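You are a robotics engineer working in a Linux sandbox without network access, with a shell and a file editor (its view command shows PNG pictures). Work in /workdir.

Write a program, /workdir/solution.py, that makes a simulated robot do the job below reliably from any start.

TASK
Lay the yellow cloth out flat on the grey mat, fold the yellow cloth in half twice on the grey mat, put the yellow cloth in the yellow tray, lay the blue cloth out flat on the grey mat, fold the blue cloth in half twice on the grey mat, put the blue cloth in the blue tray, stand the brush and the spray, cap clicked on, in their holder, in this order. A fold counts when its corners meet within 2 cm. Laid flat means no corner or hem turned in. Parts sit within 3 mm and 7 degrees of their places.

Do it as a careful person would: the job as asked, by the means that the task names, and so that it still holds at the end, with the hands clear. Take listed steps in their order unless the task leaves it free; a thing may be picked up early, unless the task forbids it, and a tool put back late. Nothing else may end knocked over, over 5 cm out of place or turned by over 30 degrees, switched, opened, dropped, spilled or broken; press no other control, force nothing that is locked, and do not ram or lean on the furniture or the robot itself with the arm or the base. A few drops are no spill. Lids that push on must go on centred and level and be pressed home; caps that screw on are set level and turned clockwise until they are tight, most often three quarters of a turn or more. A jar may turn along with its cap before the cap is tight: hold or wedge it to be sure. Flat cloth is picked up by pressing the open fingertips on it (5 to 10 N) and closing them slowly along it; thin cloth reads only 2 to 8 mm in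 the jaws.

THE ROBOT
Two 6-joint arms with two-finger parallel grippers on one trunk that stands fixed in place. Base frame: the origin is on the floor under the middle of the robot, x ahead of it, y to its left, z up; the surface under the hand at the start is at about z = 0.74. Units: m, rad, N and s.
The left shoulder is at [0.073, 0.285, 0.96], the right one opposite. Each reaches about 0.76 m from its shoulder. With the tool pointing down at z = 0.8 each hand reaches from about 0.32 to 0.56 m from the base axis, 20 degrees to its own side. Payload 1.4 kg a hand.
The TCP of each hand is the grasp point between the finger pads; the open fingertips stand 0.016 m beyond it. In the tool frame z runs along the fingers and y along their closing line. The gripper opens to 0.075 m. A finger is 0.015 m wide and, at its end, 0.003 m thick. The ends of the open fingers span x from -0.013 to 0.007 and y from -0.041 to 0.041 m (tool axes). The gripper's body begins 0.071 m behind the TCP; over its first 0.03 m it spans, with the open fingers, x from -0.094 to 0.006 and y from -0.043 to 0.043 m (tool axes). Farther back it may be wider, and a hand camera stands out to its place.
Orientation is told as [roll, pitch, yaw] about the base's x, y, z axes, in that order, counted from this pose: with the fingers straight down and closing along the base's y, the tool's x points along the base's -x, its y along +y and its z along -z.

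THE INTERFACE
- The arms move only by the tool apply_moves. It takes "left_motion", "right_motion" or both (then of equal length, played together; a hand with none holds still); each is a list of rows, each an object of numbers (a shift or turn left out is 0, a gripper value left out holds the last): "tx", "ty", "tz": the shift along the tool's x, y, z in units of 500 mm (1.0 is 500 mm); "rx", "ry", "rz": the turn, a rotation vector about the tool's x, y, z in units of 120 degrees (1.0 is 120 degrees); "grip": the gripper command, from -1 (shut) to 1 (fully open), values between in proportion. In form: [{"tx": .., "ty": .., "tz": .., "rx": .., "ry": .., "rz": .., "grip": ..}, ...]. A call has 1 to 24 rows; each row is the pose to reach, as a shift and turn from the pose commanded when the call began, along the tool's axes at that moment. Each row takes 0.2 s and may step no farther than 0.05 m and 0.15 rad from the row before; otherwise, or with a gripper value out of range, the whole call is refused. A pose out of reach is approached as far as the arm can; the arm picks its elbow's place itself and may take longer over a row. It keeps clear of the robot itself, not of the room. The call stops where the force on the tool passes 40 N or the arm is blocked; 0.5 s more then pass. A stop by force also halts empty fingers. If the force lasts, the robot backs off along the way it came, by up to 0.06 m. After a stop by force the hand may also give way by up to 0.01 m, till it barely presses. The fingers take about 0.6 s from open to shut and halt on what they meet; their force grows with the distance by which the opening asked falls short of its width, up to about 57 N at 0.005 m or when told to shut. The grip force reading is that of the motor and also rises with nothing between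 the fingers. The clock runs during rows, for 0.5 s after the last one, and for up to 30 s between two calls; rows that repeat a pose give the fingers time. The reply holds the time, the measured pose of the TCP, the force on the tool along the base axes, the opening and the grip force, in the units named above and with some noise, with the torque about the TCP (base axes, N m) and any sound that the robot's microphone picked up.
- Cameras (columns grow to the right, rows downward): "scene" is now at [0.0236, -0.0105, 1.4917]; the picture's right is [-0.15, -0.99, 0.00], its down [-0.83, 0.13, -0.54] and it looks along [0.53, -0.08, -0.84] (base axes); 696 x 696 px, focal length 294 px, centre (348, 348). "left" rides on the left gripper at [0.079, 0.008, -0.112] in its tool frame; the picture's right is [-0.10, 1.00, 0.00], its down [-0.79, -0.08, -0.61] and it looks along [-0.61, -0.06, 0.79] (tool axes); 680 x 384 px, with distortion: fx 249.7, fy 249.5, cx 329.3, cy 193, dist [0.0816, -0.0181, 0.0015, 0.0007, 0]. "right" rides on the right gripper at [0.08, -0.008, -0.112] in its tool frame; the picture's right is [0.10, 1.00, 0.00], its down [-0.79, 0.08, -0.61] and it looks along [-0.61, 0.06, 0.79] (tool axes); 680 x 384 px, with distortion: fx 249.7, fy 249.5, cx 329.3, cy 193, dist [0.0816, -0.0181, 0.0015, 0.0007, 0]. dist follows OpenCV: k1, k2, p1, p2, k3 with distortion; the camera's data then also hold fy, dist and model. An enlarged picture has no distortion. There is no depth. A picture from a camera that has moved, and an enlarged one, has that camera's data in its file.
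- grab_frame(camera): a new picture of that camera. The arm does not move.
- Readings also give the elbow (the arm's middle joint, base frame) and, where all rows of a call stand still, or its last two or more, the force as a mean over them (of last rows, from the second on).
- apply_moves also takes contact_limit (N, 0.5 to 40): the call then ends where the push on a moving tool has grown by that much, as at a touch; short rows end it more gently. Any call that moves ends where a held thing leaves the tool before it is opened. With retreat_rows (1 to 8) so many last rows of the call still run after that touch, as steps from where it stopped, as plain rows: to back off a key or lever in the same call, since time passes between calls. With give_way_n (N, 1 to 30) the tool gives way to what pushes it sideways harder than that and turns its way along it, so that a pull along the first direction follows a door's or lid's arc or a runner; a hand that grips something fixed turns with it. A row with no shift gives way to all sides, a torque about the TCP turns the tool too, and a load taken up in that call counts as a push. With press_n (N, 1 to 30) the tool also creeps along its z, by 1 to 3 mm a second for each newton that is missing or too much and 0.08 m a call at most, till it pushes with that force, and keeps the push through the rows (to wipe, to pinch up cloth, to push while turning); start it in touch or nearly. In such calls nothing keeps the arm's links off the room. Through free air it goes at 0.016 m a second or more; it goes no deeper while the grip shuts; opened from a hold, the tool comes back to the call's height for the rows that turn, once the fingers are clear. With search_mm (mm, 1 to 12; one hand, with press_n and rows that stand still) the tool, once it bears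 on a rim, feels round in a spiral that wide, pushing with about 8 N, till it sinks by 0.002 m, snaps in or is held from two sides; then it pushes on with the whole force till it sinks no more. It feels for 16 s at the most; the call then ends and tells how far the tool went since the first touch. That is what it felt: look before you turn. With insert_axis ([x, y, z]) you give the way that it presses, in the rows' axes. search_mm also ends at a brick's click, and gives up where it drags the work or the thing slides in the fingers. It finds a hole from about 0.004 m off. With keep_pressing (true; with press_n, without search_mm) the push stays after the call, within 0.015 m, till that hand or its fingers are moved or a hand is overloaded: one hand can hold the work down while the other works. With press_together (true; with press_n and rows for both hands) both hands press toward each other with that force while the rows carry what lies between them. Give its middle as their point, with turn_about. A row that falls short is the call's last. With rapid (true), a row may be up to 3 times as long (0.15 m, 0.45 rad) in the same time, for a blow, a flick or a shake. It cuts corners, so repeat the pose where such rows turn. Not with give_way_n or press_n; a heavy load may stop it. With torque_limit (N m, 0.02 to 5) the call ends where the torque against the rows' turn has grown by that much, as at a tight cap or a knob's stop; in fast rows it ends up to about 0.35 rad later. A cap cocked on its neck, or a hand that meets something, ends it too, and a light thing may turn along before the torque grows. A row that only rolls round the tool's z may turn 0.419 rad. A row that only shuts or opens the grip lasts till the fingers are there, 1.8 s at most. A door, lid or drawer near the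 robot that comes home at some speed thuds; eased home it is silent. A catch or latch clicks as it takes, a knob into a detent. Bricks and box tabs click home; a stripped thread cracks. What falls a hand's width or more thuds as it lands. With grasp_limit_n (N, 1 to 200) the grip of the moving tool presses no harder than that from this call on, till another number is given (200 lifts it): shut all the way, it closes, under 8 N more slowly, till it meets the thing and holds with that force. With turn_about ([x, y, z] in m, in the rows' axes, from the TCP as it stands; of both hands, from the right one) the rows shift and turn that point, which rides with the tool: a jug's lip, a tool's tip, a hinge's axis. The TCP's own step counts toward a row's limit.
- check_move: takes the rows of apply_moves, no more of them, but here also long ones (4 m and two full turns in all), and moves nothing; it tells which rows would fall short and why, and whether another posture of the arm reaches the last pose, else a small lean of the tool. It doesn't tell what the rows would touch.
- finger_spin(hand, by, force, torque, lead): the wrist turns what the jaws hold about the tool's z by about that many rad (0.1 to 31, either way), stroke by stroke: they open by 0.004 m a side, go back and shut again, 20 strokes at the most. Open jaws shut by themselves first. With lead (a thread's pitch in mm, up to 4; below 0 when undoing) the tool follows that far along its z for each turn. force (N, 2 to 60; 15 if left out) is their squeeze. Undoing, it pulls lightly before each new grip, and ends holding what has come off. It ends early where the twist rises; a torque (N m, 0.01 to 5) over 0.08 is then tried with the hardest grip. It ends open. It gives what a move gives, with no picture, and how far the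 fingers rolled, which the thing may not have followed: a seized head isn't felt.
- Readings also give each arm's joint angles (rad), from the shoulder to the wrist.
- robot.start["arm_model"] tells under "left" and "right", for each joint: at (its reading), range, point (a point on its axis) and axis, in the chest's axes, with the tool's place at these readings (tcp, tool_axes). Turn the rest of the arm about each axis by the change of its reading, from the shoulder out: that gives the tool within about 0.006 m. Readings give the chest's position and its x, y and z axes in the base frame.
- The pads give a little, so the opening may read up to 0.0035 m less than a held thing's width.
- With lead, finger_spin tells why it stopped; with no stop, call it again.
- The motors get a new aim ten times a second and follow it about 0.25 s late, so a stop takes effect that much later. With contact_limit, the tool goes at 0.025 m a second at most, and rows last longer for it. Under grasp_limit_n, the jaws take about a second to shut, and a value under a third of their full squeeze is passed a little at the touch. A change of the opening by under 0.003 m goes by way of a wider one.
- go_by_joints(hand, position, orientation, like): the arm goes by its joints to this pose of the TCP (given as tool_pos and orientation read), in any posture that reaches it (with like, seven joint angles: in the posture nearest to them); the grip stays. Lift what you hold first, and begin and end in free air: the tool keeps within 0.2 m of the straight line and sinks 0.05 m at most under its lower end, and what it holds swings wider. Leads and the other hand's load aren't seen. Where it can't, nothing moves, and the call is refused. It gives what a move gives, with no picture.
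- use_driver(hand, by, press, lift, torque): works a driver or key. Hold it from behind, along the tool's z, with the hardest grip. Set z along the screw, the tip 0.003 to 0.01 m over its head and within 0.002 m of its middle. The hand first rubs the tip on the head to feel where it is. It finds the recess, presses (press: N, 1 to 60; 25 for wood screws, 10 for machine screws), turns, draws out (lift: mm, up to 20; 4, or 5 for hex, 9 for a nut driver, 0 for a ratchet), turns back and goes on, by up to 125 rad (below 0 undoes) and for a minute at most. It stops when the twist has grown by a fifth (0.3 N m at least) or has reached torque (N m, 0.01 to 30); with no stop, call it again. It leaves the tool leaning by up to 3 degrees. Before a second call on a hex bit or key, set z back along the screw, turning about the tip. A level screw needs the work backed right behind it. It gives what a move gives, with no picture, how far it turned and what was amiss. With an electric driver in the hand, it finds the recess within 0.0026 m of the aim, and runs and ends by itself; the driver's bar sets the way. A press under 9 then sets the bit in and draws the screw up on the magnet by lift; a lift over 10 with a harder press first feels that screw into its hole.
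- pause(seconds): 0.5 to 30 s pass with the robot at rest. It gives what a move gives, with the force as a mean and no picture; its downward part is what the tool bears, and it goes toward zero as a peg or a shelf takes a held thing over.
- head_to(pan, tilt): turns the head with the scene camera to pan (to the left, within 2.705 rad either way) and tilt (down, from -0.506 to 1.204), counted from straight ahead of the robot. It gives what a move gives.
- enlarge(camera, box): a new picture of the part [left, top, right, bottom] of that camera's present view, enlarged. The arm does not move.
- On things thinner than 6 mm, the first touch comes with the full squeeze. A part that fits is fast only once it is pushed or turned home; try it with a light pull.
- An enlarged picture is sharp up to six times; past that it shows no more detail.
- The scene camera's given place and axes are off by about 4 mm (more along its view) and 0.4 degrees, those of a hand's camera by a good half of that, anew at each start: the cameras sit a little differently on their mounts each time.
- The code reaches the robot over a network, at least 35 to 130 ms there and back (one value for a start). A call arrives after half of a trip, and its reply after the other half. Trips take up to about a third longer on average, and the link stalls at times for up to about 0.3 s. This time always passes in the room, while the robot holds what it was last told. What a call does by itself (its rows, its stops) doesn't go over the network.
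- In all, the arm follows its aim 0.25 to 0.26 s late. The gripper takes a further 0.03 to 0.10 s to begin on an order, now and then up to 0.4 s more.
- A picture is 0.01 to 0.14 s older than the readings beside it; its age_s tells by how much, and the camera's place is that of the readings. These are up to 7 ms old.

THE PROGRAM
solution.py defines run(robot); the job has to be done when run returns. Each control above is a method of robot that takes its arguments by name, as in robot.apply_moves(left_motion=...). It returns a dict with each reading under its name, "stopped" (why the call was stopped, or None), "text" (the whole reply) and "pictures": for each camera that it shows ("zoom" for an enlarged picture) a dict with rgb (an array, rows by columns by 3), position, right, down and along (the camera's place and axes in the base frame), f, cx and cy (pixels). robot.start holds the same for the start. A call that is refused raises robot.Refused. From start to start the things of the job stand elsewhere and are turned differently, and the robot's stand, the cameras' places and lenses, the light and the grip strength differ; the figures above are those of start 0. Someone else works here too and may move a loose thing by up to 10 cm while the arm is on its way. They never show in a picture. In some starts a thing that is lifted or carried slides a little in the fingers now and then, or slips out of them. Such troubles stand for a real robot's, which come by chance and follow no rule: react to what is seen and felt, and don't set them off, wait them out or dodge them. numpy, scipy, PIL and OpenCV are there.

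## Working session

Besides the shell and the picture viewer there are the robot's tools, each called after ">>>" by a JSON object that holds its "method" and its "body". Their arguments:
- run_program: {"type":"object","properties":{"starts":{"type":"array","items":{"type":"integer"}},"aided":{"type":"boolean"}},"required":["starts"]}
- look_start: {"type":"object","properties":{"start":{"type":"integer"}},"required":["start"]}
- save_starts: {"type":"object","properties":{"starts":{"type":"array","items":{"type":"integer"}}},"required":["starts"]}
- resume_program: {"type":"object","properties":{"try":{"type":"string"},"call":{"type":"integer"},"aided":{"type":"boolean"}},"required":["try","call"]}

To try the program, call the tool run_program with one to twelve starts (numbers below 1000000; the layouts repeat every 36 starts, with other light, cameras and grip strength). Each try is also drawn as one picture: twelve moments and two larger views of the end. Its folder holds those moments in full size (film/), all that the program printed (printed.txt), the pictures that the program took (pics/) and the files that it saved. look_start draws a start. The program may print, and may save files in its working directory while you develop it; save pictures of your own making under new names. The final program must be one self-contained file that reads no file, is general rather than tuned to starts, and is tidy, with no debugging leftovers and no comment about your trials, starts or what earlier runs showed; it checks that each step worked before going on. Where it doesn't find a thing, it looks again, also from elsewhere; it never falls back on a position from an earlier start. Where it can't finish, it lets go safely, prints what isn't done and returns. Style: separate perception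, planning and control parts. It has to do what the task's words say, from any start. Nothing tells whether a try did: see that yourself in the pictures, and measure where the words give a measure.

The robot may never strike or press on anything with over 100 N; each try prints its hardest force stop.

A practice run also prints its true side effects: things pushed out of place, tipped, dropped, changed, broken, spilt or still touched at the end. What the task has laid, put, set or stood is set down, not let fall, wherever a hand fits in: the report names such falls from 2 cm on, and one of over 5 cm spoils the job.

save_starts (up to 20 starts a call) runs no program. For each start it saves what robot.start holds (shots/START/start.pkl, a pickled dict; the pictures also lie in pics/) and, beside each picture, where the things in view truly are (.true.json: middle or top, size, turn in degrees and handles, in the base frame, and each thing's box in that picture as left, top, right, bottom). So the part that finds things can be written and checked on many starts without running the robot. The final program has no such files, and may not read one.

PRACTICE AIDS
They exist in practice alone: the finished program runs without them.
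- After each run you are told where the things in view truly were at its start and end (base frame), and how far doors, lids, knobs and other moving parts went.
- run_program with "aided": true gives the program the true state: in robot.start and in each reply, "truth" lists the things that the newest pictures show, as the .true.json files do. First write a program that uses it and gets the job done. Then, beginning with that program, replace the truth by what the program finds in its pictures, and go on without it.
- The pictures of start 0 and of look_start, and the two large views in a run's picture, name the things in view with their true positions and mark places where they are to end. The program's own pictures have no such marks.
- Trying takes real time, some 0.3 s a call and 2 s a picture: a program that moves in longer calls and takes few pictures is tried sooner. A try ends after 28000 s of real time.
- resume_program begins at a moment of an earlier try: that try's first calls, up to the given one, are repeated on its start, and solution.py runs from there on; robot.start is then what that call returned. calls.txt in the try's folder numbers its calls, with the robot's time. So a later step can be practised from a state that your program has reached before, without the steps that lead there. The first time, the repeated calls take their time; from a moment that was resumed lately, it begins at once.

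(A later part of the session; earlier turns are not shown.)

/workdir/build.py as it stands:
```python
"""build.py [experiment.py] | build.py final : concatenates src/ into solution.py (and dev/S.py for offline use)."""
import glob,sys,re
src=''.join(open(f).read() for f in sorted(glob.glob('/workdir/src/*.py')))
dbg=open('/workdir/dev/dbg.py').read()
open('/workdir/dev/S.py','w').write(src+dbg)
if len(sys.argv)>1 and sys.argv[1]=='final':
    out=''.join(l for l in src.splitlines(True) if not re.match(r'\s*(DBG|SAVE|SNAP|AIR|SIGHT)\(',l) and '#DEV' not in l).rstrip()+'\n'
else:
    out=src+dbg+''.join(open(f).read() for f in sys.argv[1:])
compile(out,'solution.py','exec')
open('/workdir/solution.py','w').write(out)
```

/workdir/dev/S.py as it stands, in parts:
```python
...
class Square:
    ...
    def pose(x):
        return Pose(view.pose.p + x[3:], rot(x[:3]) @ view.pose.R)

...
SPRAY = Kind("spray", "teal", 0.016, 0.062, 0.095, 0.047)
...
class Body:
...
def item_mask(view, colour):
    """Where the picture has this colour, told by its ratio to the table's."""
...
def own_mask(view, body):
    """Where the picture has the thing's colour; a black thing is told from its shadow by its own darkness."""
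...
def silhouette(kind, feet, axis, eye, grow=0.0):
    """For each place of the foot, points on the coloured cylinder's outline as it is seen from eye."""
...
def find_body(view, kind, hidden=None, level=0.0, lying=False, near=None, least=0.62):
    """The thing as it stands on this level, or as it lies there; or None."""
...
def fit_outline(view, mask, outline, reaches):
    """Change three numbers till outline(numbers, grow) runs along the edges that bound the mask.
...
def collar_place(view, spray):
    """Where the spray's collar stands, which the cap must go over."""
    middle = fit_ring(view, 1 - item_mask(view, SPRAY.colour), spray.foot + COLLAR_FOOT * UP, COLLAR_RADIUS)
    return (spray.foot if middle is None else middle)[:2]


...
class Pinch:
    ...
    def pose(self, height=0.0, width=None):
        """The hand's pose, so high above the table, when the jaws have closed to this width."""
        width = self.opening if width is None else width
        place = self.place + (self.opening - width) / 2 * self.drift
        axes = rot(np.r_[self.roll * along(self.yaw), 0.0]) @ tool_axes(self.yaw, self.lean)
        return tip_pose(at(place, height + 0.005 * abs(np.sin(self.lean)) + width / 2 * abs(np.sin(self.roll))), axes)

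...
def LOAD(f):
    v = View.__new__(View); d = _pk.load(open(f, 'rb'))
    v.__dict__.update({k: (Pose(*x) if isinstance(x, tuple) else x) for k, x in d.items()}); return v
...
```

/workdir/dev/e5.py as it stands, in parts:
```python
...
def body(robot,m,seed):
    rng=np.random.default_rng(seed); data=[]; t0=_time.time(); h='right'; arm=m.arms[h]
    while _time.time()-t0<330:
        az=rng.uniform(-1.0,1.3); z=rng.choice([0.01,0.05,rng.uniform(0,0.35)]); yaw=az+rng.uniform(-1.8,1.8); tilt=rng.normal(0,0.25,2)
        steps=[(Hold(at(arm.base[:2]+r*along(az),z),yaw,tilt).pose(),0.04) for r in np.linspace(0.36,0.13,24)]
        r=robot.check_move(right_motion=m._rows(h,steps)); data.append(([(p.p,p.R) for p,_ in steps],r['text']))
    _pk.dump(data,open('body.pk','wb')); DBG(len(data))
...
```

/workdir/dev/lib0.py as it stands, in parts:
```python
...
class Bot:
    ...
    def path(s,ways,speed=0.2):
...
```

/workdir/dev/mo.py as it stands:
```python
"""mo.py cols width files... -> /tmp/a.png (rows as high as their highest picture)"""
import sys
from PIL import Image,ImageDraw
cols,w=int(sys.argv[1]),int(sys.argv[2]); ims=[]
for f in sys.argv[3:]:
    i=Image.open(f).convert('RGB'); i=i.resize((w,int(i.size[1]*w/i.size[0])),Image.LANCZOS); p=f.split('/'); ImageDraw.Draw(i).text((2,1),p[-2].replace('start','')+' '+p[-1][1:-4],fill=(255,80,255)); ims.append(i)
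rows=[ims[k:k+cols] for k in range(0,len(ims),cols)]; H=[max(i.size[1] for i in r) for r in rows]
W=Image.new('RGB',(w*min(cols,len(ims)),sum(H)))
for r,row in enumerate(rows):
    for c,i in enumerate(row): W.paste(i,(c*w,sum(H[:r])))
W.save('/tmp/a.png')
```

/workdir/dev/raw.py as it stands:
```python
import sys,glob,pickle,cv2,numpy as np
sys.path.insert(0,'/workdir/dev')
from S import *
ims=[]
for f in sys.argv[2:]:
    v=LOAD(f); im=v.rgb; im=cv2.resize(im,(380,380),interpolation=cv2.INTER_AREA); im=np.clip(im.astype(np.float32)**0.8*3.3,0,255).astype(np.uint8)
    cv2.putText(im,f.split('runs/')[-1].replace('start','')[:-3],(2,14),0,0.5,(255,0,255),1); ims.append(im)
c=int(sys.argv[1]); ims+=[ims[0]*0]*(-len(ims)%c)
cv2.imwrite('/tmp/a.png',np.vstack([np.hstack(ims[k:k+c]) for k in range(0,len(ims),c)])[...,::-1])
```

```bash
cd /workdir && sed -n 20,38p runs/049_start18/log.txt | cut -c1-230; echo ----; sed -n 19,72p runs/049_start28/log.txt | cut -c1-230; echo ---; sed -n 22,57p runs/049_start11/log.txt | cut -c1-230
```

```text
STEP OK [#62 t=71.8 real=150]
look {'brush': 'err[0.3, 0.5, -1.0] tilt0', 'spray': 'err[0.8, -1.5, 0.0] tilt0', 'cap': 'err[0.3, -0.5, 0.5] tilt0'} [#63 t=71.8 real=155]
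  sight cap expected err[0.3, -0.5, 0.5] tilt0 seen ([-6.1, -0.9, 0.0], 'err[-5.8, -1.5, 0.5] tilt0', 1.0)
  sight cap expected err[-5.8, -1.5, 0.5] tilt0 seen ([-0.4, -0.4, 0.0], 'err[-6.1, -1.8, 0.5] tilt0', 1.0)
 took cap [-4.7 -1.8 43.1] [ 0.274  0.008 -0.962] r [ 0.261 -0.399] z=30.4 tilt=1.2 w=11.2 g=50 F=[ 3.  1. 20.] t=86.6 #73
look {'brush': 'err[0.3, 0.5, -1.0] tilt0', 'spray': 'err[0.9, -1.2, 0.0] tilt0', 'cap': 'err[0.1, -1.0, 0.5] tilt0'} [#77 t=91.4 real=194]
  sight cap expected err[0.1, -1.0, 0.5] tilt0 seen ([-5.9, -0.6, 0.0], 'err[-5.8, -1.6, 0.5] tilt0', 1.0)
  sight cap expected err[-5.8, -1.6, 0.5] tilt0 seen ([0.5, 0.5, 0.0], 'err[-5.3, -1.1, 0.5] tilt0', 1.0)
 took cap [-5.9 -3.2 43. ] [ 0.278  0.014 -0.961] r [ 0.266 -0.389] z=30.2 tilt=1.5 w=11.0 g=50 F=[ 1.  0. 22.] t=105.9 #87
look {'brush': 'err[0.3, 0.5, -1.0] tilt0', 'spray': 'err[0.7, -1.3, 0.0] tilt0', 'cap': 'err[1.9, -3.1, -2.6] tilt0'} [#91 t=111.1 real=242]
 aside spray [ 0.4206 -0.1513  0.74  ] False
  sight spray expected err[0.7, -1.3, 0.0] tilt0 seen ([-3.7, -2.1, 0.0], 'err[-2.9, -3.3, 0.0] tilt0', 1.0)
  sight spray expected err[-2.9, -3.3, 0.0] tilt0 seen ([-0.2, 1.5, 0.0], 'err[-3.1, -1.9, 0.0] tilt0', 1.0)
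 took spray [ 5.3  0.3 47.6] [-0.103  0.001 -0.995] r [ 0.324 -0.436] z=31.1 tilt=0.1 w=30.6 g=51 F=[-3.  0.  1.] t=129.6 #99
 carried r [ 0.422 -0.153] z=59.4 tilt=-0.1 w=30.6 g=50 F=[-1. -0.  1.] t=133.2 #100
  released [-0.1 -0.6 -0.2] r [ 0.422 -0.152] z=31.4 tilt=-0.1 w=53.9 g=0 F=[ 1. -1.  0.] t=137.2 #103
look {'brush': 'err[0.3, 0.5, -1.0] tilt0', 'spray': 'err[1.3, -0.7, 0.0] tilt0', 'cap': 'err[0.4, -0.3, 0.5] tilt0'} [#106 t=141.4 real=292]
FAILED the cap is not clicked on the spray
look {'brush': 'err[0.3, 0.5, -1.0] tilt0', 'spray': 'err[1.3, -0.8, 0.0] tilt0', 'cap': 'err[0.5, -0.4, 0.5] tilt0'} [#107 t=141.4 real=296]
----
STEP OK [#62 t=73.3 real=144]
look {'brush': 'err[1.2, 0.6, -1.0] tilt0', 'spray': 'err[0.7, -1.4, 0.0] tilt0', 'cap': 'err[0.5, 0.0, 0.5] tilt0'} [#63 t=73.3 real=147]
  sight cap expected err[0.5, 0.0, 0.5] tilt0 seen ([-1.4, -0.9, 0.0], 'err[-0.9, -0.8, 0.5] tilt0', 1.0)
  sight cap expected err[-0.9, -0.8, 0.5] tilt0 seen ([0.1, 0.4, 0.0], 'err[-0.8, -0.4, 0.5] tilt0', 0.83)
 took cap [ 1.4 -0.1 21.6] [-0.096 -0.001 -0.995] r [ 0.317 -0.216] z=5.7 tilt=-0.2 w=23.0 g=59 F=[-0. -0.  0.] t=87.3 #73
 carried r [ 0.314 -0.301] z=111.6 tilt=-0.2 w=23.0 g=58 F=[ 3.  1. -0.] t=90.3 #74
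  held cap expected err[0.5, -0.7, -0.1] tilt0 seen ([-1.1, -0.2, 0.0], 'err[-0.6, -0.9, -0.1] tilt0', 0.47)
  sight spray expected err[0.7, -1.4, 0.0] tilt0 seen ([-1.2, 0.1, 0.0], 'err[-0.5, -1.3, 0.0] tilt0', 1.0)
  collar [0.2 0.1]
  hover [  0.6   0.5 -15.7] r [ 0.311 -0.301] z=87.0 tilt=0.2 w=23.0 g=59 F=[-1.  1.  2.] t=92.6 #79
  hover [ -0.2  -0.1 -15.7] r [ 0.312 -0.3  ] z=86.9 tilt=-0.0 w=23.0 g=58 F=[-2. -0.  1.] t=94.4 #80
   ! 81 apply_moves None ['heard: snap']
  down [ 0.5 -0.7 -1.8] r [ 0.311 -0.3  ] z=73.1 tilt=0.1 w=23.0 g=58 F=[ 1. -1.  5.] t=95.6 #81 err[-0.8, 0.5, -0.7] tilt0
  held cap expected err[-0.8, 0.5, -0.7] tilt0 seen ([0.2, -0.3, 0.0], 'err[-0.6, 0.2, -0.7] tilt0', 0.53)
   TRUE cap-spray [ 0.  0. 37.] 0 0
  pushed 20.0 [ 0.1 -0.1 -0.3] r [ 0.311 -0.3  ] z=72.8 tilt=-0.1 w=23.0 g=58 F=[-3.  0.  8.] t=97.8 #84
  pushed 30.0 [ 0.1 -0.9 -0.3] r [ 0.311 -0.301] z=72.8 tilt=0.1 w=23.0 g=59 F=[-2.  1.  8.] t=99.6 #85
  released [0.1 0.  0. ] r [ 0.312 -0.301] z=73.5 tilt=-0.0 w=44.8 g=0 F=[ 0.  2. -0.] t=101.7 #87
look {'brush': 'err[1.2, 0.6, -1.0] tilt0', 'spray': 'err[0.5, -0.6, 0.0] tilt0', 'cap': 'err[0.5, -0.6, -2.5] tilt0'} [#90 t=104.9 real=222]
  sight cap expected err[0.5, -0.6, -2.5] tilt0 seen ([0.7, 0.8, 0.0], 'err[1.2, 0.2, -2.5] tilt0', 0.97)
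  sight cap expected err[1.2, 0.2, -2.5] tilt0 seen ([0.2, -0.1, 0.0], 'err[1.5, 0.0, -2.5] tilt0', 0.97)
 took cap [ 1.3 -1.  21.8] [-0.099  0.003 -0.995] r [ 0.312 -0.3  ] z=71.4 tilt=0.2 w=22.8 g=59 F=[-1.  0.  2.] t=113.8 #98
 carried r [ 0.311 -0.302] z=109.6 tilt=-0.1 w=22.8 g=59 F=[3. 0. 0.] t=116.5 #99
  held cap expected err[2.1, -1.5, -2.3] tilt1 seen ([-0.0, 0.0, 0.0], 'err[2.0, -1.5, -2.3] tilt1', 0.53)
  sight spray expected err[2.5, -0.6, -38.0] tilt1 seen ([12.4, -2.1, 0.0], 'err[14.9, -2.7, -38.0] tilt1', 0.63)
  collar [0. 0.]
  hover [  0.5  -0.5 -15.1] r [ 0.323 -0.303] z=86.5 tilt=-0.1 w=22.9 g=59 F=[-0.  0.  1.] t=118.7 #104
  hover [  0.9  -0.2 -15.3] r [ 0.323 -0.304] z=86.8 tilt=-0.0 w=22.9 g=59 F=[-0. -0.  2.] t=120.6 #105
  hover [ -0.1  -0.3 -14.8] r [ 0.324 -0.304] z=86.2 tilt=0.1 w=22.9 g=59 F=[1. 1. 2.] t=122.4 #106
  down [-0.8  0.7  0.2] r [ 0.325 -0.305] z=71.2 tilt=0.0 w=22.9 g=59 F=[-0.  0.  4.] t=123.6 #107 err[1.8, -1.4, -2.7] tilt1
  held cap expected err[1.8, -1.4, -2.7] tilt1 seen ([-0.2, -0.1, 0.0], 'err[1.5, -1.6, -2.7] tilt1', 0.53)
   TRUE cap-spray [ 0.  0. 37.] 1 0
  pushed 20.0 [-0.3  0.5 -0.4] r [ 0.324 -0.304] z=70.8 tilt=-0.0 w=22.9 g=59 F=[-0. -1.  6.] t=125.8 #110
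  pushed 30.0 [-0.5 -0.2 -0.3] r [ 0.324 -0.305] z=70.9 tilt=-0.0 w=22.9 g=59 F=[ 0. -0.  5.] t=127.6 #111
  released [-0.   0.3  0. ] r [ 0.324 -0.305] z=71.3 tilt=-0.0 w=44.7 g=0 F=[ 2.  0. -1.] t=129.6 #113
look {'brush': 'err[1.2, 0.6, -1.0] tilt0', 'spray': 'err[0.4, -0.6, 0.0] tilt0', 'cap': 'err[0.4, -0.6, -2.5] tilt0'} [#116 t=133.1 real=284]
  sight cap expected err[0.4, -0.6, -2.5] tilt0 seen ([1.0, 0.9, 0.0], 'err[1.5, 0.3, -2.5] tilt0', 0.97)
  sight cap expected err[1.5, 0.3, -2.5] tilt0 seen ([0.1, -0.0, 0.0], 'err[1.5, 0.3, -2.5] tilt0', 1.0)
 took cap [ 2.8 -0.5 20.7] [-0.194  0.002 -0.981] r [ 0.327 -0.304] z=71.0 tilt=-0.1 w=22.6 g=60 F=[ 1. -1. -0.] t=144.0 #126
 carried r [ 0.325 -0.305] z=109.1 tilt=0.0 w=22.6 g=58 F=[ 2.  1. -0.] t=146.5 #127
  held cap expected err[2.8, -1.7, -1.6] tilt0 seen ([-1.5, -0.2, 0.0], 'err[1.4, -1.9, -1.6] tilt0', 0.53)
  sight spray expected err[3.4, -1.6, -38.0] tilt0 seen ([15.1, -2.0, 0.0], 'err[18.5, -3.6, -38.0] tilt0', 0.62)
  collar [0. 0.]
  hover [  1.6   0.5 -15.3] r [ 0.339 -0.307] z=85.5 tilt=-0.1 w=22.6 g=58 F=[ 0. -1.  1.] t=149.0 #132
  hover [  0.    0.2 -15.4] r [ 0.341 -0.307] z=85.7 tilt=0.0 w=22.6 g=59 F=[ 1. -0.  1.] t=150.9 #133
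  down [-0.2  0.3 -0.2] r [ 0.341 -0.307] z=70.4 tilt=0.0 w=22.6 g=59 F=[-0.  0.  4.] t=152.1 #134 err[1.8, -0.9, -2.3] tilt0
  held cap expected err[1.8, -0.9, -2.3] tilt0 seen ([-0.1, 0.4, 0.0], 'err[1.6, -0.5, -2.3] tilt0', 0.57)
   TRUE cap-spray [ 0.  0. 37.] 0 0
  pushed 20.0 [ 0.1  0.1 -0.2] r [ 0.341 -0.307] z=70.2 tilt=0.0 w=22.6 g=59 F=[-0.  0.  7.] t=154.2 #137
  pushed 30.0 [-0.1 -0.7 -0.4] r [ 0.341 -0.308] z=70.0 tilt=0.0 w=22.6 g=58 F=[-4.  0.  7.] t=156.1 #138
  released [0.1 0.  0. ] r [ 0.341 -0.308] z=70.8 tilt=0.0 w=44.7 g=0 F=[0. 1. 0.] t=158.1 #140
look {'brush': 'err[1.2, 0.6, -1.0] tilt0', 'spray': 'err[0.8, -0.9, 0.0] tilt0', 'cap': 'err[0.8, -0.9, -2.5] tilt0'} [#143 t=161.3 real=340]
FAILED the cap is not clicked on the spray
look {'brush': 'err[1.2, 0.6, -1.0] tilt0', 'spray': 'err[0.9, -0.8, 0.0] tilt0', 'cap': 'err[0.9, -0.8, -2.5] tilt0'} [#144 t=161.3 real=343]
---
STEP OK [#64 t=74.3 real=163]
look {'brush': 'err[2.3, -0.3, -1.0] tilt0', 'spray': 'err[1.3, -0.7, 0.0] tilt0', 'cap': 'err[0.2, -0.7, 0.5] tilt0'} [#65 t=74.3 real=167]
  sight cap expected err[0.2, -0.7, 0.5] tilt0 seen ([-0.4, -0.6, 0.0], 'err[-0.2, -1.4, 0.5] tilt0', 1.0)
  sight cap expected err[-0.2, -1.4, 0.5] tilt0 seen ([-0.4, -0.9, 0.0], 'err[-0.6, -2.3, 0.5] tilt0', 0.93)
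 took cap [ 5.5  1.1 21.6] [-0.201  0.    -0.98 ] r [ 0.34  -0.313] z=6.4 tilt=0.1 w=22.8 g=54 F=[1. 1. 0.] t=88.2 #75
 carried r [ 0.355 -0.37 ] z=112.2 tilt=-0.2 w=22.8 g=54 F=[2. 0. 0.] t=91.2 #76
  held cap expected err[-0.1, -2.1, 1.1] tilt0 seen ([-0.4, 0.6, 0.0], 'err[-0.5, -1.5, 1.1] tilt0', 0.5)
  sight spray expected err[-42.7, 37.3, 30.0] tilt90 seen None
  collar None
  released [-0.1 -0.4 -0. ] r [ 0.34  -0.313] z=5.9 tilt=0.0 w=44.9 g=0 F=[-0.  0.  0.] t=97.5 #84
look {'brush': 'err[2.3, -0.3, -1.0] tilt0', 'spray': 'err[-22.1, 19.1, 30.0] tilt90', 'cap': 'err[0.5, -0.1, 0.5] tilt0'} [#87 t=101.1 real=222]
  sight cap expected err[0.5, -0.1, 0.5] tilt0 seen ([-1.0, -0.3, 0.0], 'err[-0.5, -0.4, 0.5] tilt0', 1.0)
  sight cap expected err[-0.5, -0.4, 0.5] tilt0 seen ([0.1, -0.5, 0.0], 'err[-0.3, -0.9, 0.5] tilt0', 0.87)
 took cap [ 2.3 -1.  21.5] [-0.095  0.002 -0.995] r [ 0.337 -0.31 ] z=4.8 tilt=-0.0 w=22.3 g=54 F=[-1. -1.  1.] t=110.8 #95
 carried r [ 0.375 -0.388] z=110.5 tilt=-0.1 w=22.3 g=54 F=[ 4.  0. -1.] t=113.6 #96
  held cap expected err[-1.3, -1.2, -0.3] tilt0 seen ([1.0, 0.0, 0.0], 'err[-0.4, -1.2, -0.3] tilt0', 0.47)
  sight spray expected err[-22.1, 19.1, 30.0] tilt90 seen ([-0.8, -1.5, 0.0], 'err[-22.9, 17.7, 30.0] tilt90', 0.52)
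  collar [0. 0.]
  hover [ -0.2  -0.7 -16.6] r [ 0.372 -0.389] z=87.8 tilt=-0.0 w=22.3 g=54 F=[ 0. -0.  3.] t=115.6 #101
  hover [ -0.4   0.4 -16.7] r [ 0.372 -0.39 ] z=88.0 tilt=0.0 w=22.3 g=54 F=[1. 0. 2.] t=117.3 #102
  down [-0.4 -0.   1.4] r [ 0.372 -0.39 ] z=69.9 tilt=-0.0 w=22.3 g=54 F=[-0.  0.  2.] t=118.7 #103 err[-0.5, -1.3, 0.1] tilt0
  held cap expected err[-0.5, -1.3, 0.1] tilt0 seen ([0.1, -0.2, 0.0], 'err[-0.4, -1.5, 0.1] tilt0', 0.5)
   TRUE cap-spray [-22.  19.  63.] 0 90
  pushed 20.0 [ -8.2   2.3 -13.1] r [ 0.364 -0.387] z=56.9 tilt=-0.1 w=22.3 g=54 F=[ 2.  0. -3.] t=120.7 #106
  pushed 30.0 [ -8.8   0.4 -14.2] r [ 0.363 -0.389] z=55.8 tilt=-0.3 w=22.3 g=54 F=[ 0.  1. -2.] t=122.4 #107
  released [-0.1 -0.   0.1] r [ 0.363 -0.39 ] z=56.0 tilt=-0.3 w=44.3 g=0 F=[-1.  1.  0.] t=124.1 #109
look {'brush': 'err[2.3, -0.3, -1.0] tilt0', 'spray': 'err[-18.9, 22.2, 30.0] tilt90', 'cap': 'err[1.1, -0.5, -0.6] tilt90'} [#112 t=127.4 real=293]
 aside spray [ 0.4212 -0.098   0.74  ] False
  sight spray expected err[-18.9, 22.2, 30.0] tilt90 seen ([2.7, 3.3, 0.0], 'err[-16.3, 25.4, 30.0] tilt90', 0.52)
  sight spray expected err[-15.3, 26.4, 30.0] tilt90 seen ([-0.3, 0.8, 0.0], 'err[-15.5, 27.3, 30.0] tilt90', 0.48)
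 took spray [10.  -0.5 45.5] [-0.203  0.002 -0.979] r [ 0.395 -0.368] z=32.0 tilt=-0.4 w=0.3 g=38 F=[-1. -1.  3.] t=144.5 #120
look {'brush': 'err[2.3, -0.3, -1.0] tilt0', 'spray': 'err[-24.4, 15.7, 0.0] tilt90', 'cap': 'err[1.2, -0.5, -0.6] tilt90'} [#124 t=149.3 real=335]
FAILED the cap is not clicked on the spray
look {'brush': 'err[2.3, -0.3, -1.0] tilt0', 'spray': 'err[-0.6, 0.8, 0.0] tilt90', 'cap': 'err[1.2, -0.2, -0.6] tilt90'} [#125 t=149.3 real=350]
FAILED the hand has no way to the spray
look {'brush': 'err[2.3, -0.3, -1.0] tilt0', 'spray': 'err[-0.6, 0.8, 0.0] tilt90', 'cap': 'err[1.2, -0.1, -0.6] tilt90'} [#126 t=149.3 real=366]
```

```bash
cd /workdir && cat src/40_plan.py | sed -n 1,150p
```

```text
# ----------------------------------------------------------------------------
# Planning: the room, and hand poses in it
# ----------------------------------------------------------------------------

JOINT_MARGINS = (0.12, 0.04)  # the usual one, and the least
ARM_GAP, ROOM_GAP = 0.02, 0.012
AIR_GAP = 0.032  # between hands that carry the cloth
MOST_LEAN, MOST_ROLL = 0.7, 0.62
PINCH_OPENING, NARROW_OPENING = 0.05, 0.042


class Room:
    """Both arms and what they must keep clear of."""

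    PLATE = np.array([0.203, 0.447, 0.008])  # the plate under the arms: front edge, half width, half thickness
    PLATE_HEIGHT, ARM_FOOT = 0.88, 0.07
    LEFT_LIMIT = 0.475  # of the work space, from the mat's middle

    def __init__(self, arms, mat):
        self.arms, self.mat = arms, mat
        self.things, self.trays = {}, {}
        self.joint_margin = JOINT_MARGINS[0]

    def plan(self, planner, *arguments):
        """What a planner finds in this room, if need be with the joints close to their ends."""
        for self.joint_margin in JOINT_MARGINS:
            plan = planner(self, *arguments)
            if plan:
                break
        self.joint_margin = JOINT_MARGINS[0]
        return plan

    def gap(self, hand, pose, opening=PINCH_OPENING, ignore=()):
        """The least room between this arm and anything but the other arm."""
        arm = self.arms[hand]
        balls = arm.balls(pose, opening)
        x, y, z, radius = balls.T
        beyond = np.maximum(np.c_[x, abs(y), abs(z - self.PLATE_HEIGHT)] - self.PLATE, 0)
        foot = np.hypot(np.hypot(x - arm.base[0], y - arm.base[1]), np.maximum(z - 1.0, 0)) - self.ARM_FOOT
        gaps = [(np.linalg.norm(beyond, axis=1) - radius).min(), (foot - radius).min(),
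                (self.mat.middle[1] + self.LEFT_LIMIT - y - radius).min(),
                (z - radius - TABLE)[len(FINGER_BALLS):].min()]
        low = balls[z - radius < TABLE + 0.12]
        return min(gaps + [clearance(low, thing) for name, thing in self.things.items() if name not in ignore and len(low)])

    def allows(self, hand, *poses, least=ROOM_GAP, **options):
        return all(self.arms[hand].margin(pose) > self.joint_margin and self.gap(hand, pose, **options) > least
                   for pose in poses)

    def arm_balls(self, hand, pose, opening=PINCH_OPENING):
        """The arm where it truly is, and where the robot takes it to be."""
        arm = self.arms[hand]
        both = np.array([arm.balls(pose, opening), arm.balls(arm.reading_for(pose), opening)])
        both[:, len(FINGER_BALLS) + len(HAND_BALLS):, 3] += 0.007
        return both

    def apart(self, poses, least=ARM_GAP):
        return len(poses) < 2 or min(map(clearance, *(self.arm_balls(hand, poses[hand]) for hand in HANDS))) > least

    def swing_is_free(self, starts, ends):
        """Whether the arms can turn their joints evenly from these poses to those."""
        joints = {hand: np.linspace(self.arms[hand].joints(starts[hand]), self.arms[hand].joints(ends[hand]), 14)
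                  for hand in ends}
        for k in range(12, 0, -1):
            poses = {hand: self.arms[hand].chain(joints[hand][k])[0] for hand in ends}
            if not self.apart(poses, 0.01) or any(self.gap(hand, pose) < 0.006 for hand, pose in poses.items()):
                return False
        return True

    def way_in(self, poses):
        """Poses to pass between the parking places and these, or None."""
        parked = {hand: parking_pose(hand) for hand in poses}
        if self.swing_is_free(parked, poses):
            return []
        for rise, aside, ahead in itertools.product((0.07, 0.14, 0.2), (0.0, 0.05), (0.0, 0.05)):
            via = {hand: self.raised(hand, pose, [ahead, SIDE[hand] * aside, rise]) for hand, pose in poses.items()}
            if all(via.values()) and self.swing_is_free(via, poses) and self.swing_is_free(parked, via):
                return [via]
        return None

    def raised(self, hand, pose, shift, **options):
        """The fingertips shifted so, with the hand tilted outward as far as the arm needs; or None."""
        outward = unit(pose.p[:2] - self.arms[hand].base[:2])
        poses = (tip_pose(pose.tip + shift, tilted(tilt * outward) @ pose.R) for tilt in np.arange(0, 0.9, 0.05))
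        return next((pose for pose in poses if self.allows(hand, pose, **options)), None)


def rim_balls(tray):
    return np.array([[*at(place, TRAY_RIM - 0.002), -0.003] for place in resampled(tray.place(SQUARE * TRAY_HALF), 0.012)])


def column_balls(place, radius, height):
    return np.array([[*at(place, z), radius] for z in np.arange(height - radius / 2, 0, -radius)])


def parking_pose(hand):
    return Pose(np.array([0.33, 0.29 if hand == "left" else -0.34, 1.14]), tool_axes(0.0, 0.75))


def tilted(tilt):
    """The turn that makes downward fingers point toward tilt, by the angle that is its length."""
    return rot(np.r_[-left_of(tilt), 0.0])


@dataclass
class Pinch:
    """Where and how a hand sets its open fingertips on the table."""
    place: np.ndarray
    yaw: float
    lean: float
    opening: float = PINCH_OPENING
    anchor: float = 0.0  # 1 or -1: the finger on that side of the tool's y stays put as the jaws close
    roll: float = 0.0  # lifts the finger on the tool's +y side

    def pose(self, height=0.0, width=None):
        """The hand's pose, so high above the table, when the jaws have closed to this width."""
        width = self.opening if width is None else width
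        place = self.place + (self.opening - width) / 2 * self.drift
        axes = rot(np.r_[self.roll * along(self.yaw), 0.0]) @ tool_axes(self.yaw, self.lean)
        return tip_pose(at(place, height + 0.005 * abs(np.sin(self.lean)) + width / 2 * abs(np.sin(self.roll))), axes)

    @property
    def drift(self):
        """The way that the hand goes as the jaws close."""
        return self.anchor * left_of(along(self.yaw))


@dataclass
class Hold:
    """Where a hand holds cloth in the air; tilt is the level direction of its fingers, times the angle."""
    point: np.ndarray
    yaw: float
    tilt: np.ndarray

    def pose(self):
        return tip_pose(self.point, tilted(self.tilt) @ tool_axes(self.yaw))


def azimuth(room, hand, place):
    return heading(place[:2] - room.arms[hand].base[:2])


def own_turn(room, hand, place, yaw):
    """The same direction, counted within half a turn of the arm's own."""
    return azimuth(room, hand, place) + wrap(yaw - azimuth(room, hand, place))


def reachable_hold(room, hand, point, yaw, tilt=(0.0, 0.0)):
    """The hold nearest to the wished one that the arm can take, or None."""
    bearing = azimuth(room, hand, point)
```

```bash
cd /workdir && cat dev/S.py | head -5; python3 build.py dev/e24.py >/dev/null; cat > dev/t_depth.py <<'EOF'
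import sys, glob, re; sys.path.insert(0,'dev')
from S import *
import S
def fit3(view, body):
    mask = item_mask(view, body.kind.colour) & own_mask(view, body)
    def sh(x): return Body(body.kind, body.foot + x / 1000, body.axis)
    def outline(x, grow): return silhouette(body.kind, sh(x).foot, body.axis, view.pose.p, grow)
    x, found = fit_outline(view, mask, outline, (0.003, 0.002, 0.0015))
    return x, found
for f in sorted(glob.glob('runs/049_start*/d*_sight_spray.pk')):
    v = LOAD(f); b = find_body(v, SPRAY, least=0.45)
    if b is None: print(f, None); continue
    x, found = fit3(v, b)
    c = collar_place(v, b) - b.foot[:2]
    print(f[5:], 'foot', b.foot[:2].round(3), 'cam', (v.pose.p - b.foot).round(3), 'x', x.round(1), 'found', found[:9].sum(), found[9:15].sum(), found[15:].sum(), 'collar', (c*1e3).round(1))
EOF
python3 dev/t_depth.py; sed -n 39,137p runs/049_start27/log.txt | grep -v "held cap" | cut -c1-170 | head -60
```

```text
"""Fold two cloths into their trays, then stand the brush and the capped spray in their holder.

Parts: geometry and models, perception, planning, control, and the job itself.
Lengths are in metres, in a frame in which the mat lies level at TABLE.
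"""
049_start11/d020_sight_spray.pk foot [ 0.371 -0.389] cam [-0.106  0.066  0.221] x [-1.9  1.4  4.8] found 8 1 6 collar [3.  4.6]
049_start11/d029_sight_spray.pk foot [ 0.371 -0.389] cam [-0.085  0.021  0.228] x [-1.   0.2  0.8] found 5 1 1 collar [0. 0.]
049_start11/d034_sight_spray.pk foot [ 0.389 -0.368] cam [-0.116 -0.019  0.218] x [-0.  -0.9  1.1] found 6 1 0 collar [0. 0.]
049_start11/d036_sight_spray.pk foot [ 0.389 -0.367] cam [-0.097 -0.015  0.138] x [-12.9  -3.9  23.5] found 6 2 0 collar [0. 0.]
049_start13/d003_sight_spray.pk foot [ 0.396 -0.386] cam [-0.11   0.017  0.222] x [ 1.4 -0.2 -3.6] found 8 6 6 collar [-0.5 -0.1]
049_start13/d005_sight_spray.pk foot [ 0.395 -0.386] cam [-0.099  0.016  0.142] x [ 0.4 -0.1 -0.5] found 9 6 6 collar [-0.1 -0. ]
049_start16/d020_sight_spray.pk foot [ 0.342 -0.293] cam [-0.084  0.016  0.233] x [ 0.6 -0.1 -1.7] found 9 6 6 collar [0.2 0. ]
049_start16/d026_sight_spray.pk foot [ 0.341 -0.293] cam [-0.094 -0.011  0.232] x [ 0.7  0.1 -2.1] found 9 6 6 collar [-2.3 -0.4]
049_start16/d028_sight_spray.pk foot [ 0.341 -0.294] cam [-0.091 -0.009  0.152] x [ 0.4  0.  -0.6] found 9 6 6 collar [-2.6 -0.4]
049_start18/d024_sight_spray.pk foot [ 0.323 -0.437] cam [-0.089  0.041  0.233] x [ 0.7 -0.3 -1.8] found 9 6 6 collar [0.1 0.1]
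049_start18/d026_sight_spray.pk foot [ 0.322 -0.435] cam [-0.087  0.035  0.154] x [ 0.5 -0.2 -1. ] found 9 6 6 collar [0.1 0.4]
049_start18/d030_sight_spray.pk foot [ 0.421 -0.151] cam [-0.116 -0.021  0.223] x [ 0.9  0.2 -1.7] found 9 6 6 collar [0.1 0.1]
049_start18/d032_sight_spray.pk foot [ 0.421 -0.153] cam [-0.105 -0.015  0.143] x [0.  0.  0.2] found 9 6 6 collar [0.1 0.1]
049_start2/d008_sight_spray.pk foot [ 0.472 -0.334] cam [-0.113 -0.037  0.221] x [-1.6 -0.5  4.2] found 9 6 6 collar [-0. -0.]
049_start2/d010_sight_spray.pk foot [ 0.472 -0.334] cam [-0.099 -0.03   0.141] x [-1.7 -0.6  3.8] found 9 6 6 collar [0.6 0.2]
049_start2/d030_sight_spray.pk foot [ 0.527 -0.102] cam [-0.097 -0.054  0.212] x [ 0.7  0.3 -1.4] found 9 6 6 collar [ 0.3 -0.1]
049_start2/d036_sight_spray.pk foot [ 0.528 -0.103] cam [-0.097 -0.05   0.205] x [-0.1 -0.1  0.6] found 9 6 6 collar [0.5 0. ]
049_start2/d042_sight_spray.pk foot [ 0.527 -0.102] cam [-0.132 -0.027  0.207] x [ 1.8  0.3 -3.1] found 9 6 6 collar [-2.3 -0.8]
049_start2/d044_sight_spray.pk foot [ 0.528 -0.105] cam [-0.113 -0.017  0.13 ] x [ 0.3  0.  -0.4] found 9 6 6 collar [-1.7 -0.3]
049_start21/d020_sight_spray.pk foot [ 0.301 -0.412] cam [-0.037 -0.015  0.251] x [-2.3 -0.3 23.7] found 6 4 5 collar [-0.   0.4]
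049_start21/d026_sight_spray.pk foot [ 0.303 -0.413] cam [-0.074  0.059  0.226] x [ 0.   0.  -0.2] found 9 6 6 collar [-1.8  1.6]
049_start21/d028_sight_spray.pk foot [ 0.303 -0.413] cam [-0.07   0.052  0.145] x [-0.1  0.1  0.3] found 5 6 6 collar [-1.8  1.8]
049_start27/d035_sight_spray.pk foot [ 0.526 -0.372] cam [-0.103  0.005  0.224] x [-0.8  0.2  2.1] found 7 1 6 collar [ 0.1 -0.2]
049_start27/d041_sight_spray.pk foot [ 0.529 -0.373] cam [-0.099  0.007  0.215] x [-0.8  0.2  2.1] found 7 1 6 collar [ 0.2 -0.1]
049_start27/d047_sight_spray.pk foot [ 0.53  -0.372] cam [-0.098  0.007  0.221] x [-1.   0.2  2.6] found 7 2 6 collar [ 0.4 -0.3]
049_start27/d053_sight_spray.pk foot [ 0.53  -0.373] cam [-0.098  0.007  0.215] x [-0.7  0.2  1.9] found 7 1 6 collar [ 0.3 -0.3]
049_start27/d059_sight_spray.pk foot [ 0.53  -0.373] cam [-0.098  0.007  0.216] x [ 1.  -0.3 -2.7] found 7 3 6 collar [ 0.3 -0.2]
049_start27/d065_sight_spray.pk foot [ 0.53  -0.373] cam [-0.098  0.008  0.223] x [-0.8  0.2  2.2] found 7 2 6 collar [ 0.2 -0.1]
049_start27/d071_sight_spray.pk foot [ 0.53  -0.374] cam [-0.099  0.008  0.219] x [ 1.1 -0.3 -2.6] found 7 2 6 collar [ 0.1 -0.2]
049_start27/d077_sight_spray.pk foot [ 0.531 -0.374] cam [-0.1    0.008  0.219] x [-0.9  0.2  2.4] found 7 2 6 collar [ 0.3 -0.2]
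049_start27/d083_sight_spray.pk foot [ 0.531 -0.374] cam [-0.101  0.008  0.211] x [-0.3  0.1  0.8] found 7 3 6 collar [-0.3  0.1]
049_start27/d089_sight_spray.pk foot [ 0.532 -0.375] cam [-0.1    0.008  0.212] x [ 1.2 -0.3 -3. ] found 7 3 6 collar [ 0.3 -0.1]
049_start27/d100_sight_spray.pk foot [ 0.518 -0.369] cam [-0.084 -0.034  0.218] x [-1.4 -0.6  4.8] found 2 5 5 collar [-4.9 -2.5]
049_start27/d103_sight_spray.pk foot [ 0.526 -0.371] cam [-0.053 -0.108  0.224] x [-0.9 -2.2  5.6] found 9 6 6 collar [ 0.1 -0.5]
049_start27/d105_sight_spray.pk foot [ 0.527 -0.372] cam [-0.045 -0.091  0.141] x [-1.1 -2.3  5.5] found 8 6 6 collar [0.2 0.3]
049_start27/d109_sight_spray.pk foot [ 0.519 -0.098] cam [-0.113 -0.026  0.22 ] x [0. 0. 0.] found 8 5 6 collar [2.  1.3]
049_start27/d111_sight_spray.pk foot [ 0.522 -0.1  ] cam [-0.101 -0.018  0.138] x [-0.  -0.   0.3] found 9 5 6 collar [2.5 1.1]
049_start28/d020_sight_spray.pk foot [ 0.31  -0.301] cam [-0.067 -0.057  0.234] x [-0.1 -0.1  0.8] found 8 6 6 collar [0.2 0.1]
049_start28/d031_sight_spray.pk foot [ 0.323 -0.304] cam [-0.103 -0.004  0.232] x [-13.6   1.5  35.8] found 9 6 6 collar [0. 0.]
049_start28/d042_sight_spray.pk foot [ 0.338 -0.307] cam [-0.115 -0.004  0.222] x [-17.3   1.6  37.8] found 9 6 6 collar [0. 0.]
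049_start28/d048_sight_spray.pk foot [ 0.336 -0.306] cam [-0.098 -0.008  0.233] x [ 0.3  0.  -0.5] found 9 6 6 collar [-2.4 -0.3]
049_start28/d050_sight_spray.pk foot [ 0.336 -0.306] cam [-0.091 -0.005  0.152] x [-0.4 -0.   1.1] found 9 6 6 collar [-2.4 -0.2]
049_start31/d013_sight_spray.pk foot [ 0.385 -0.303] cam [-0.103 -0.042  0.22 ] x [ 1.9  0.8 -5.3] found 6 6 6 collar [-0.6 -0.1]
049_start31/d015_sight_spray.pk foot [ 0.385 -0.304] cam [-0.096 -0.036  0.142] x [ 1.6  0.6 -3. ] found 8 6 6 collar [-1.2 -0.4]
049_start31/d035_sight_spray.pk foot [ 0.372 -0.05 ] cam [-0.071 -0.071  0.22 ] x [-0.5 -0.5  2.8] found 4 6 6 collar [-1.  -1.1]
049_start31/d041_sight_spray.pk foot [ 0.371 -0.051] cam [-0.087 -0.047  0.231] x [ 0.1  0.1 -0.7] found 6 6 5 collar [-2.6 -1.5]
049_start31/d043_sight_spray.pk foot [ 0.372 -0.052] cam [-0.083 -0.039  0.152] x [ 0.2  0.1 -0.4] found 8 6 6 collar [-2.7 -1.3]
049_start32/d020_sight_spray.pk foot [ 0.273 -0.474] cam [-0.036  0.022  0.26 ] x [-0.7  0.8 30.1] found 4 4 4 collar [-0.2  0.7]
049_start32/d026_sight_spray.pk foot [ 0.273 -0.475] cam [-0.033  0.095  0.232] x [ 0.2 -0.6 -2. ] found 9 6 6 collar [-0.7  2.1]
049_start32/d028_sight_spray.pk foot [ 0.273 -0.475] cam [-0.033  0.086  0.152] x [ 0.3 -0.7 -1.7] found 9 6 6 collar [-0.5  1.8]
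049_start35/d047_sight_spray.pk foot [ 0.337 -0.428] cam [-0.041 -0.014  0.258] x [-1.7 -0.2 17.1] found 6 5 5 collar [0.5 0.5]
049_start35/d053_sight_spray.pk foot [ 0.339 -0.428] cam [-0.098  0.008  0.229] x [ 0.7 -0.2 -2.1] found 7 6 6 collar [-2.3  0.3]
049_start35/d055_sight_spray.pk foot [ 0.34  -0.427] cam [-0.093  0.004  0.151] x [-1.1 -0.   2.3] found 8 6 6 collar [-1.7  0.2]
049_start5/d046_sight_spray.pk foot [ 0.23 -0.52] cam [-0.094  0.026  0.218] x [ 0.3 -0.1 -0.9] found 9 6 6 collar [0.1 0.1]
049_start5/d052_sight_spray.pk foot [ 0.229 -0.52 ] cam [-0.088  0.025  0.226] x [ 0.6 -0.2 -1.7] found 9 6 6 collar [-2.4  0.7]
049_start5/d054_sight_spray.pk foot [ 0.23  -0.519] cam [-0.083  0.02   0.146] x [-0.4  0.   1.3] found 9 6 6 collar [-2.3  0.6]
look {'brush': 'err[2.3, -0.7, -1.0] tilt0', 'spray': 'err[1.5, -0.4, 0.0] tilt0', 'cap': 'err[0.9, -1.1, 0.5] tilt0'} [#98 t=111.4 real=232]
  sight cap expected err[0.9, -1.1, 0.5] tilt0 seen ([-0.1, -0.5, 0.0], 'err[0.8, -1.6, 0.5] tilt0', 0.97)
  sight cap expected err[0.8, -1.6, 0.5] tilt0 seen ([0.5, 1.0, 0.0], 'err[1.4, -0.7, 0.5] tilt0', 0.93)
 took cap [ 3.6 -0.6 22.4] [-0.194  0.002 -0.981] r [ 0.394 -0.436] z=6.3 tilt=0.0 w=22.8 g=60 F=[-2.  1.  1.] t=122.5 #106
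 carried r [ 0.528 -0.375] z=118.1 tilt=0.1 w=22.8 g=60 F=[ 9. -2.  1.] t=126.0 #107
  sight spray expected err[1.5, -0.4, 0.0] tilt0 seen ([3.7, 1.0, 0.0], 'err[5.1, 0.7, 0.0] tilt0', 0.84)
  collar [ 0.1 -0.2]
  hover [ -0.9   3.  -23.8] r [ 0.534 -0.376] z=95.7 tilt=0.1 w=22.8 g=59 F=[-5.  2.  2.] t=128.3 #112
  down [  0.5   2.9 -15.3] r [ 0.532 -0.376] z=87.2 tilt=0.1 w=22.8 g=60 F=[ 8. -1. 11.] t=130.0 #113 err[0.7, -0.4, 1.8] tilt1
   TRUE cap-spray [ 4. -2. 48.] 1 0
  sight spray expected err[1.5, -0.4, 0.0] tilt0 seen ([6.4, 0.6, 0.0], 'err[7.9, 0.2, 0.0] tilt0', 0.86)
  collar [ 0.2 -0.1]
  hover [ -0.5   1.3 -28.5] r [ 0.536 -0.375] z=100.4 tilt=-0.1 w=22.8 g=60 F=[11. -2.  5.] t=134.5 #121
  down [ -3.    2.1 -28.1] r [ 0.538 -0.376] z=100.0 tilt=-0.1 w=22.8 g=61 F=[ 3. -1. 13.] t=136.3 #122 err[0.4, 0.1, 1.6] tilt2
   TRUE cap-spray [ 8. -2. 61.] 2 2
  sight spray expected err[0.5, -0.4, 0.0] tilt0 seen ([7.6, 0.8, 0.0], 'err[8.0, 0.5, 0.0] tilt0', 0.84)
  collar [ 0.4 -0.3]
  hover [  2.    1.5 -21.4] r [ 0.534 -0.375] z=93.3 tilt=0.1 w=22.8 g=60 F=[-4.  1.  0.] t=140.6 #130
  down [  1.4   0.9 -15.4] r [ 0.534 -0.374] z=87.3 tilt=0.1 w=22.8 g=59 F=[ 4. -0.  8.] t=142.1 #131 err[1.4, -0.4, 1.9] tilt1
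   TRUE cap-spray [ 4.  0. 48.] 1 0
  sight spray expected err[0.5, -0.4, 0.0] tilt0 seen ([7.6, 0.4, 0.0], 'err[8.0, 0.0, 0.0] tilt0', 0.84)
  collar [ 0.3 -0.3]
  hover [ -0.4   0.6 -23.3] r [ 0.537 -0.375] z=95.2 tilt=0.0 w=22.8 g=60 F=[0. 1. 2.] t=146.1 #139
  down [  0.2  -0.3 -16.2] r [ 0.537 -0.374] z=88.0 tilt=0.0 w=22.8 g=60 F=[ 4. -2.  9.] t=147.7 #140 err[3.3, -0.2, 1.7] tilt1
   TRUE cap-spray [ 4.  0. 49.] 1 2
  sight spray expected err[0.5, -0.4, 0.0] tilt0 seen ([7.5, -0.3, 0.0], 'err[7.9, -0.6, 0.0] tilt0', 0.86)
  collar [ 0.3 -0.2]
  hover [  2.8  -1.2 -17. ] r [ 0.53  -0.373] z=88.8 tilt=-0.0 w=22.8 g=60 F=[ 4. -1.  2.] t=151.9 #148
  hover [ -4.2   2.  -28.4] r [ 0.537 -0.376] z=100.2 tilt=-0.0 w=22.8 g=60 F=[-13.   2.   1.] t=153.3 #149
  down [ -4.2   1.3 -27.5] r [ 0.537 -0.375] z=99.2 tilt=-0.0 w=22.8 g=60 F=[ 6. -1. 13.] t=155.2 #150 err[4.9, -2.0, 2.0] tilt2
   TRUE cap-spray [ 6.  0. 60.] 2 1
  sight spray expected err[-0.5, -0.4, 0.0] tilt0 seen ([7.6, -0.3, 0.0], 'err[7.1, -0.6, 0.0] tilt0', 0.86)
  collar [ 0.2 -0.1]
  hover [ -0.8   0.5 -20.9] r [ 0.533 -0.375] z=92.7 tilt=0.0 w=22.8 g=60 F=[5. 1. 1.] t=159.5 #158
  hover [ -1.4   1.1 -22.6] r [ 0.534 -0.375] z=94.4 tilt=0.0 w=22.8 g=60 F=[ 2. -1.  2.] t=160.9 #159
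  down [ -0.8  -0.4 -15.1] r [ 0.533 -0.374] z=86.9 tilt=0.0 w=22.8 g=60 F=[ 0. -0.  9.] t=162.6 #160 err[2.1, 0.1, 1.6] tilt1
   TRUE cap-spray [ 3.  0. 48.] 1 0
  sight spray expected err[-0.5, -0.4, 0.0] tilt0 seen ([7.4, -1.2, 0.0], 'err[6.8, -1.6, 0.0] tilt0', 0.85)
  collar [ 0.1 -0.2]
  hover [ -2.9  -0.1 -29.2] r [ 0.54  -0.375] z=100.9 tilt=-0.0 w=22.8 g=60 F=[-6.  1.  1.] t=166.9 #168
  down [ -5.5   0.3 -28.1] r [ 0.542 -0.376] z=99.8 tilt=-0.0 w=22.8 g=60 F=[ 8. -0. 14.] t=168.7 #169 err[3.4, -1.4, 1.5] tilt3
   TRUE cap-spray [10. -1. 61.] 3 3
  sight spray expected err[-0.5, -0.4, 0.0] tilt0 seen ([8.8, -1.2, 0.0], 'err[8.2, -1.5, 0.0] tilt0', 0.85)
  collar [ 0.3 -0.2]
  hover [  2.9   0.1 -18.3] r [ 0.534 -0.376] z=90.1 tilt=-0.0 w=22.8 g=59 F=[ 0. -0. -1.] t=173.3 #177
  hover [ -2.7  -0.1 -19.9] r [ 0.54  -0.375] z=91.7 tilt=-0.1 w=22.8 g=60 F=[ 2. -0.  2.] t=174.6 #178
  hover [ -1.3   0.  -18.9] r [ 0.538 -0.376] z=90.7 tilt=-0.1 w=22.8 g=60 F=[ 9. -2.  1.] t=176.2 #179
  hover [  3.5  -0.2 -13.4] r [ 0.533 -0.375] z=85.2 tilt=-0.0 w=22.8 g=60 F=[-2.  1. -2.] t=177.6 #180
  down [ -2.2   0.6 -10.9] r [ 0.539 -0.376] z=82.7 tilt=-0.0 w=22.8 g=60 F=[ 2. -0.  2.] t=178.8 #181 err[2.0, -1.0, 2.4] tilt1
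   TRUE cap-spray [ 3. -1. 42.] 1 5
  sight spray expected err[-0.5, -0.4, 0.0] tilt0 seen ([8.7, -0.9, 0.0], 'err[8.2, -1.2, 0.0] tilt0', 0.86)
  collar [-0.3  0.1]
  hover [ -0.5   0.3 -20.1] r [ 0.537 -0.375] z=91.8 tilt=-0.1 w=22.8 g=61 F=[-7.  2. -1.] t=182.7 #189
  down [ -1.7   0.5 -16.4] r [ 0.538 -0.376] z=88.1 tilt=-0.0 w=22.8 g=60 F=[ 3. -1.  7.] t=184.2 #190 err[4.7, -1.8, 1.9] tilt1
   TRUE cap-spray [ 4.  0. 49.] 1 2
  sight spray expected err[-1.5, -0.4, 0.0] tilt0 seen ([9.2, -1.4, 0.0], 'err[7.6, -1.7, 0.0] tilt0', 0.86)
  collar [ 0.3 -0.1]
  hover [ -0.1   0.6 -22.4] r [ 0.536 -0.375] z=94.1 tilt=0.0 w=22.8 g=60 F=[-2.  1. -0.] t=188.2 #198
  down [ -0.9   0.7 -16.1] r [ 0.537 -0.375] z=87.8 tilt=-0.0 w=22.8 g=60 F=[ 4. -1.  8.] t=189.8 #199 err[3.5, -2.5, 1.6] tilt1
   TRUE cap-spray [ 4.  0. 49.] 1 1
```

```bash
cd /workdir && python3 dev/mo.py 3 520 runs/049_start27/d034_sight_spray.jpg runs/049_start27/d046_sight_spray.jpg runs/049_start16/d019_sight_spray.jpg runs/049_start21/d019_sight_spray.jpg runs/049_start32/d019_sight_spray.jpg runs/049_start31/d034_sight_spray.jpg; cp /tmp/a.png /tmp/b.png; python3 dev/raw.py 3 runs/049_start27/d013_holder.pk runs/049_start27/d018_holder.pk runs/049_start27/d023_holder.pk
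```

```text
(no output)
```

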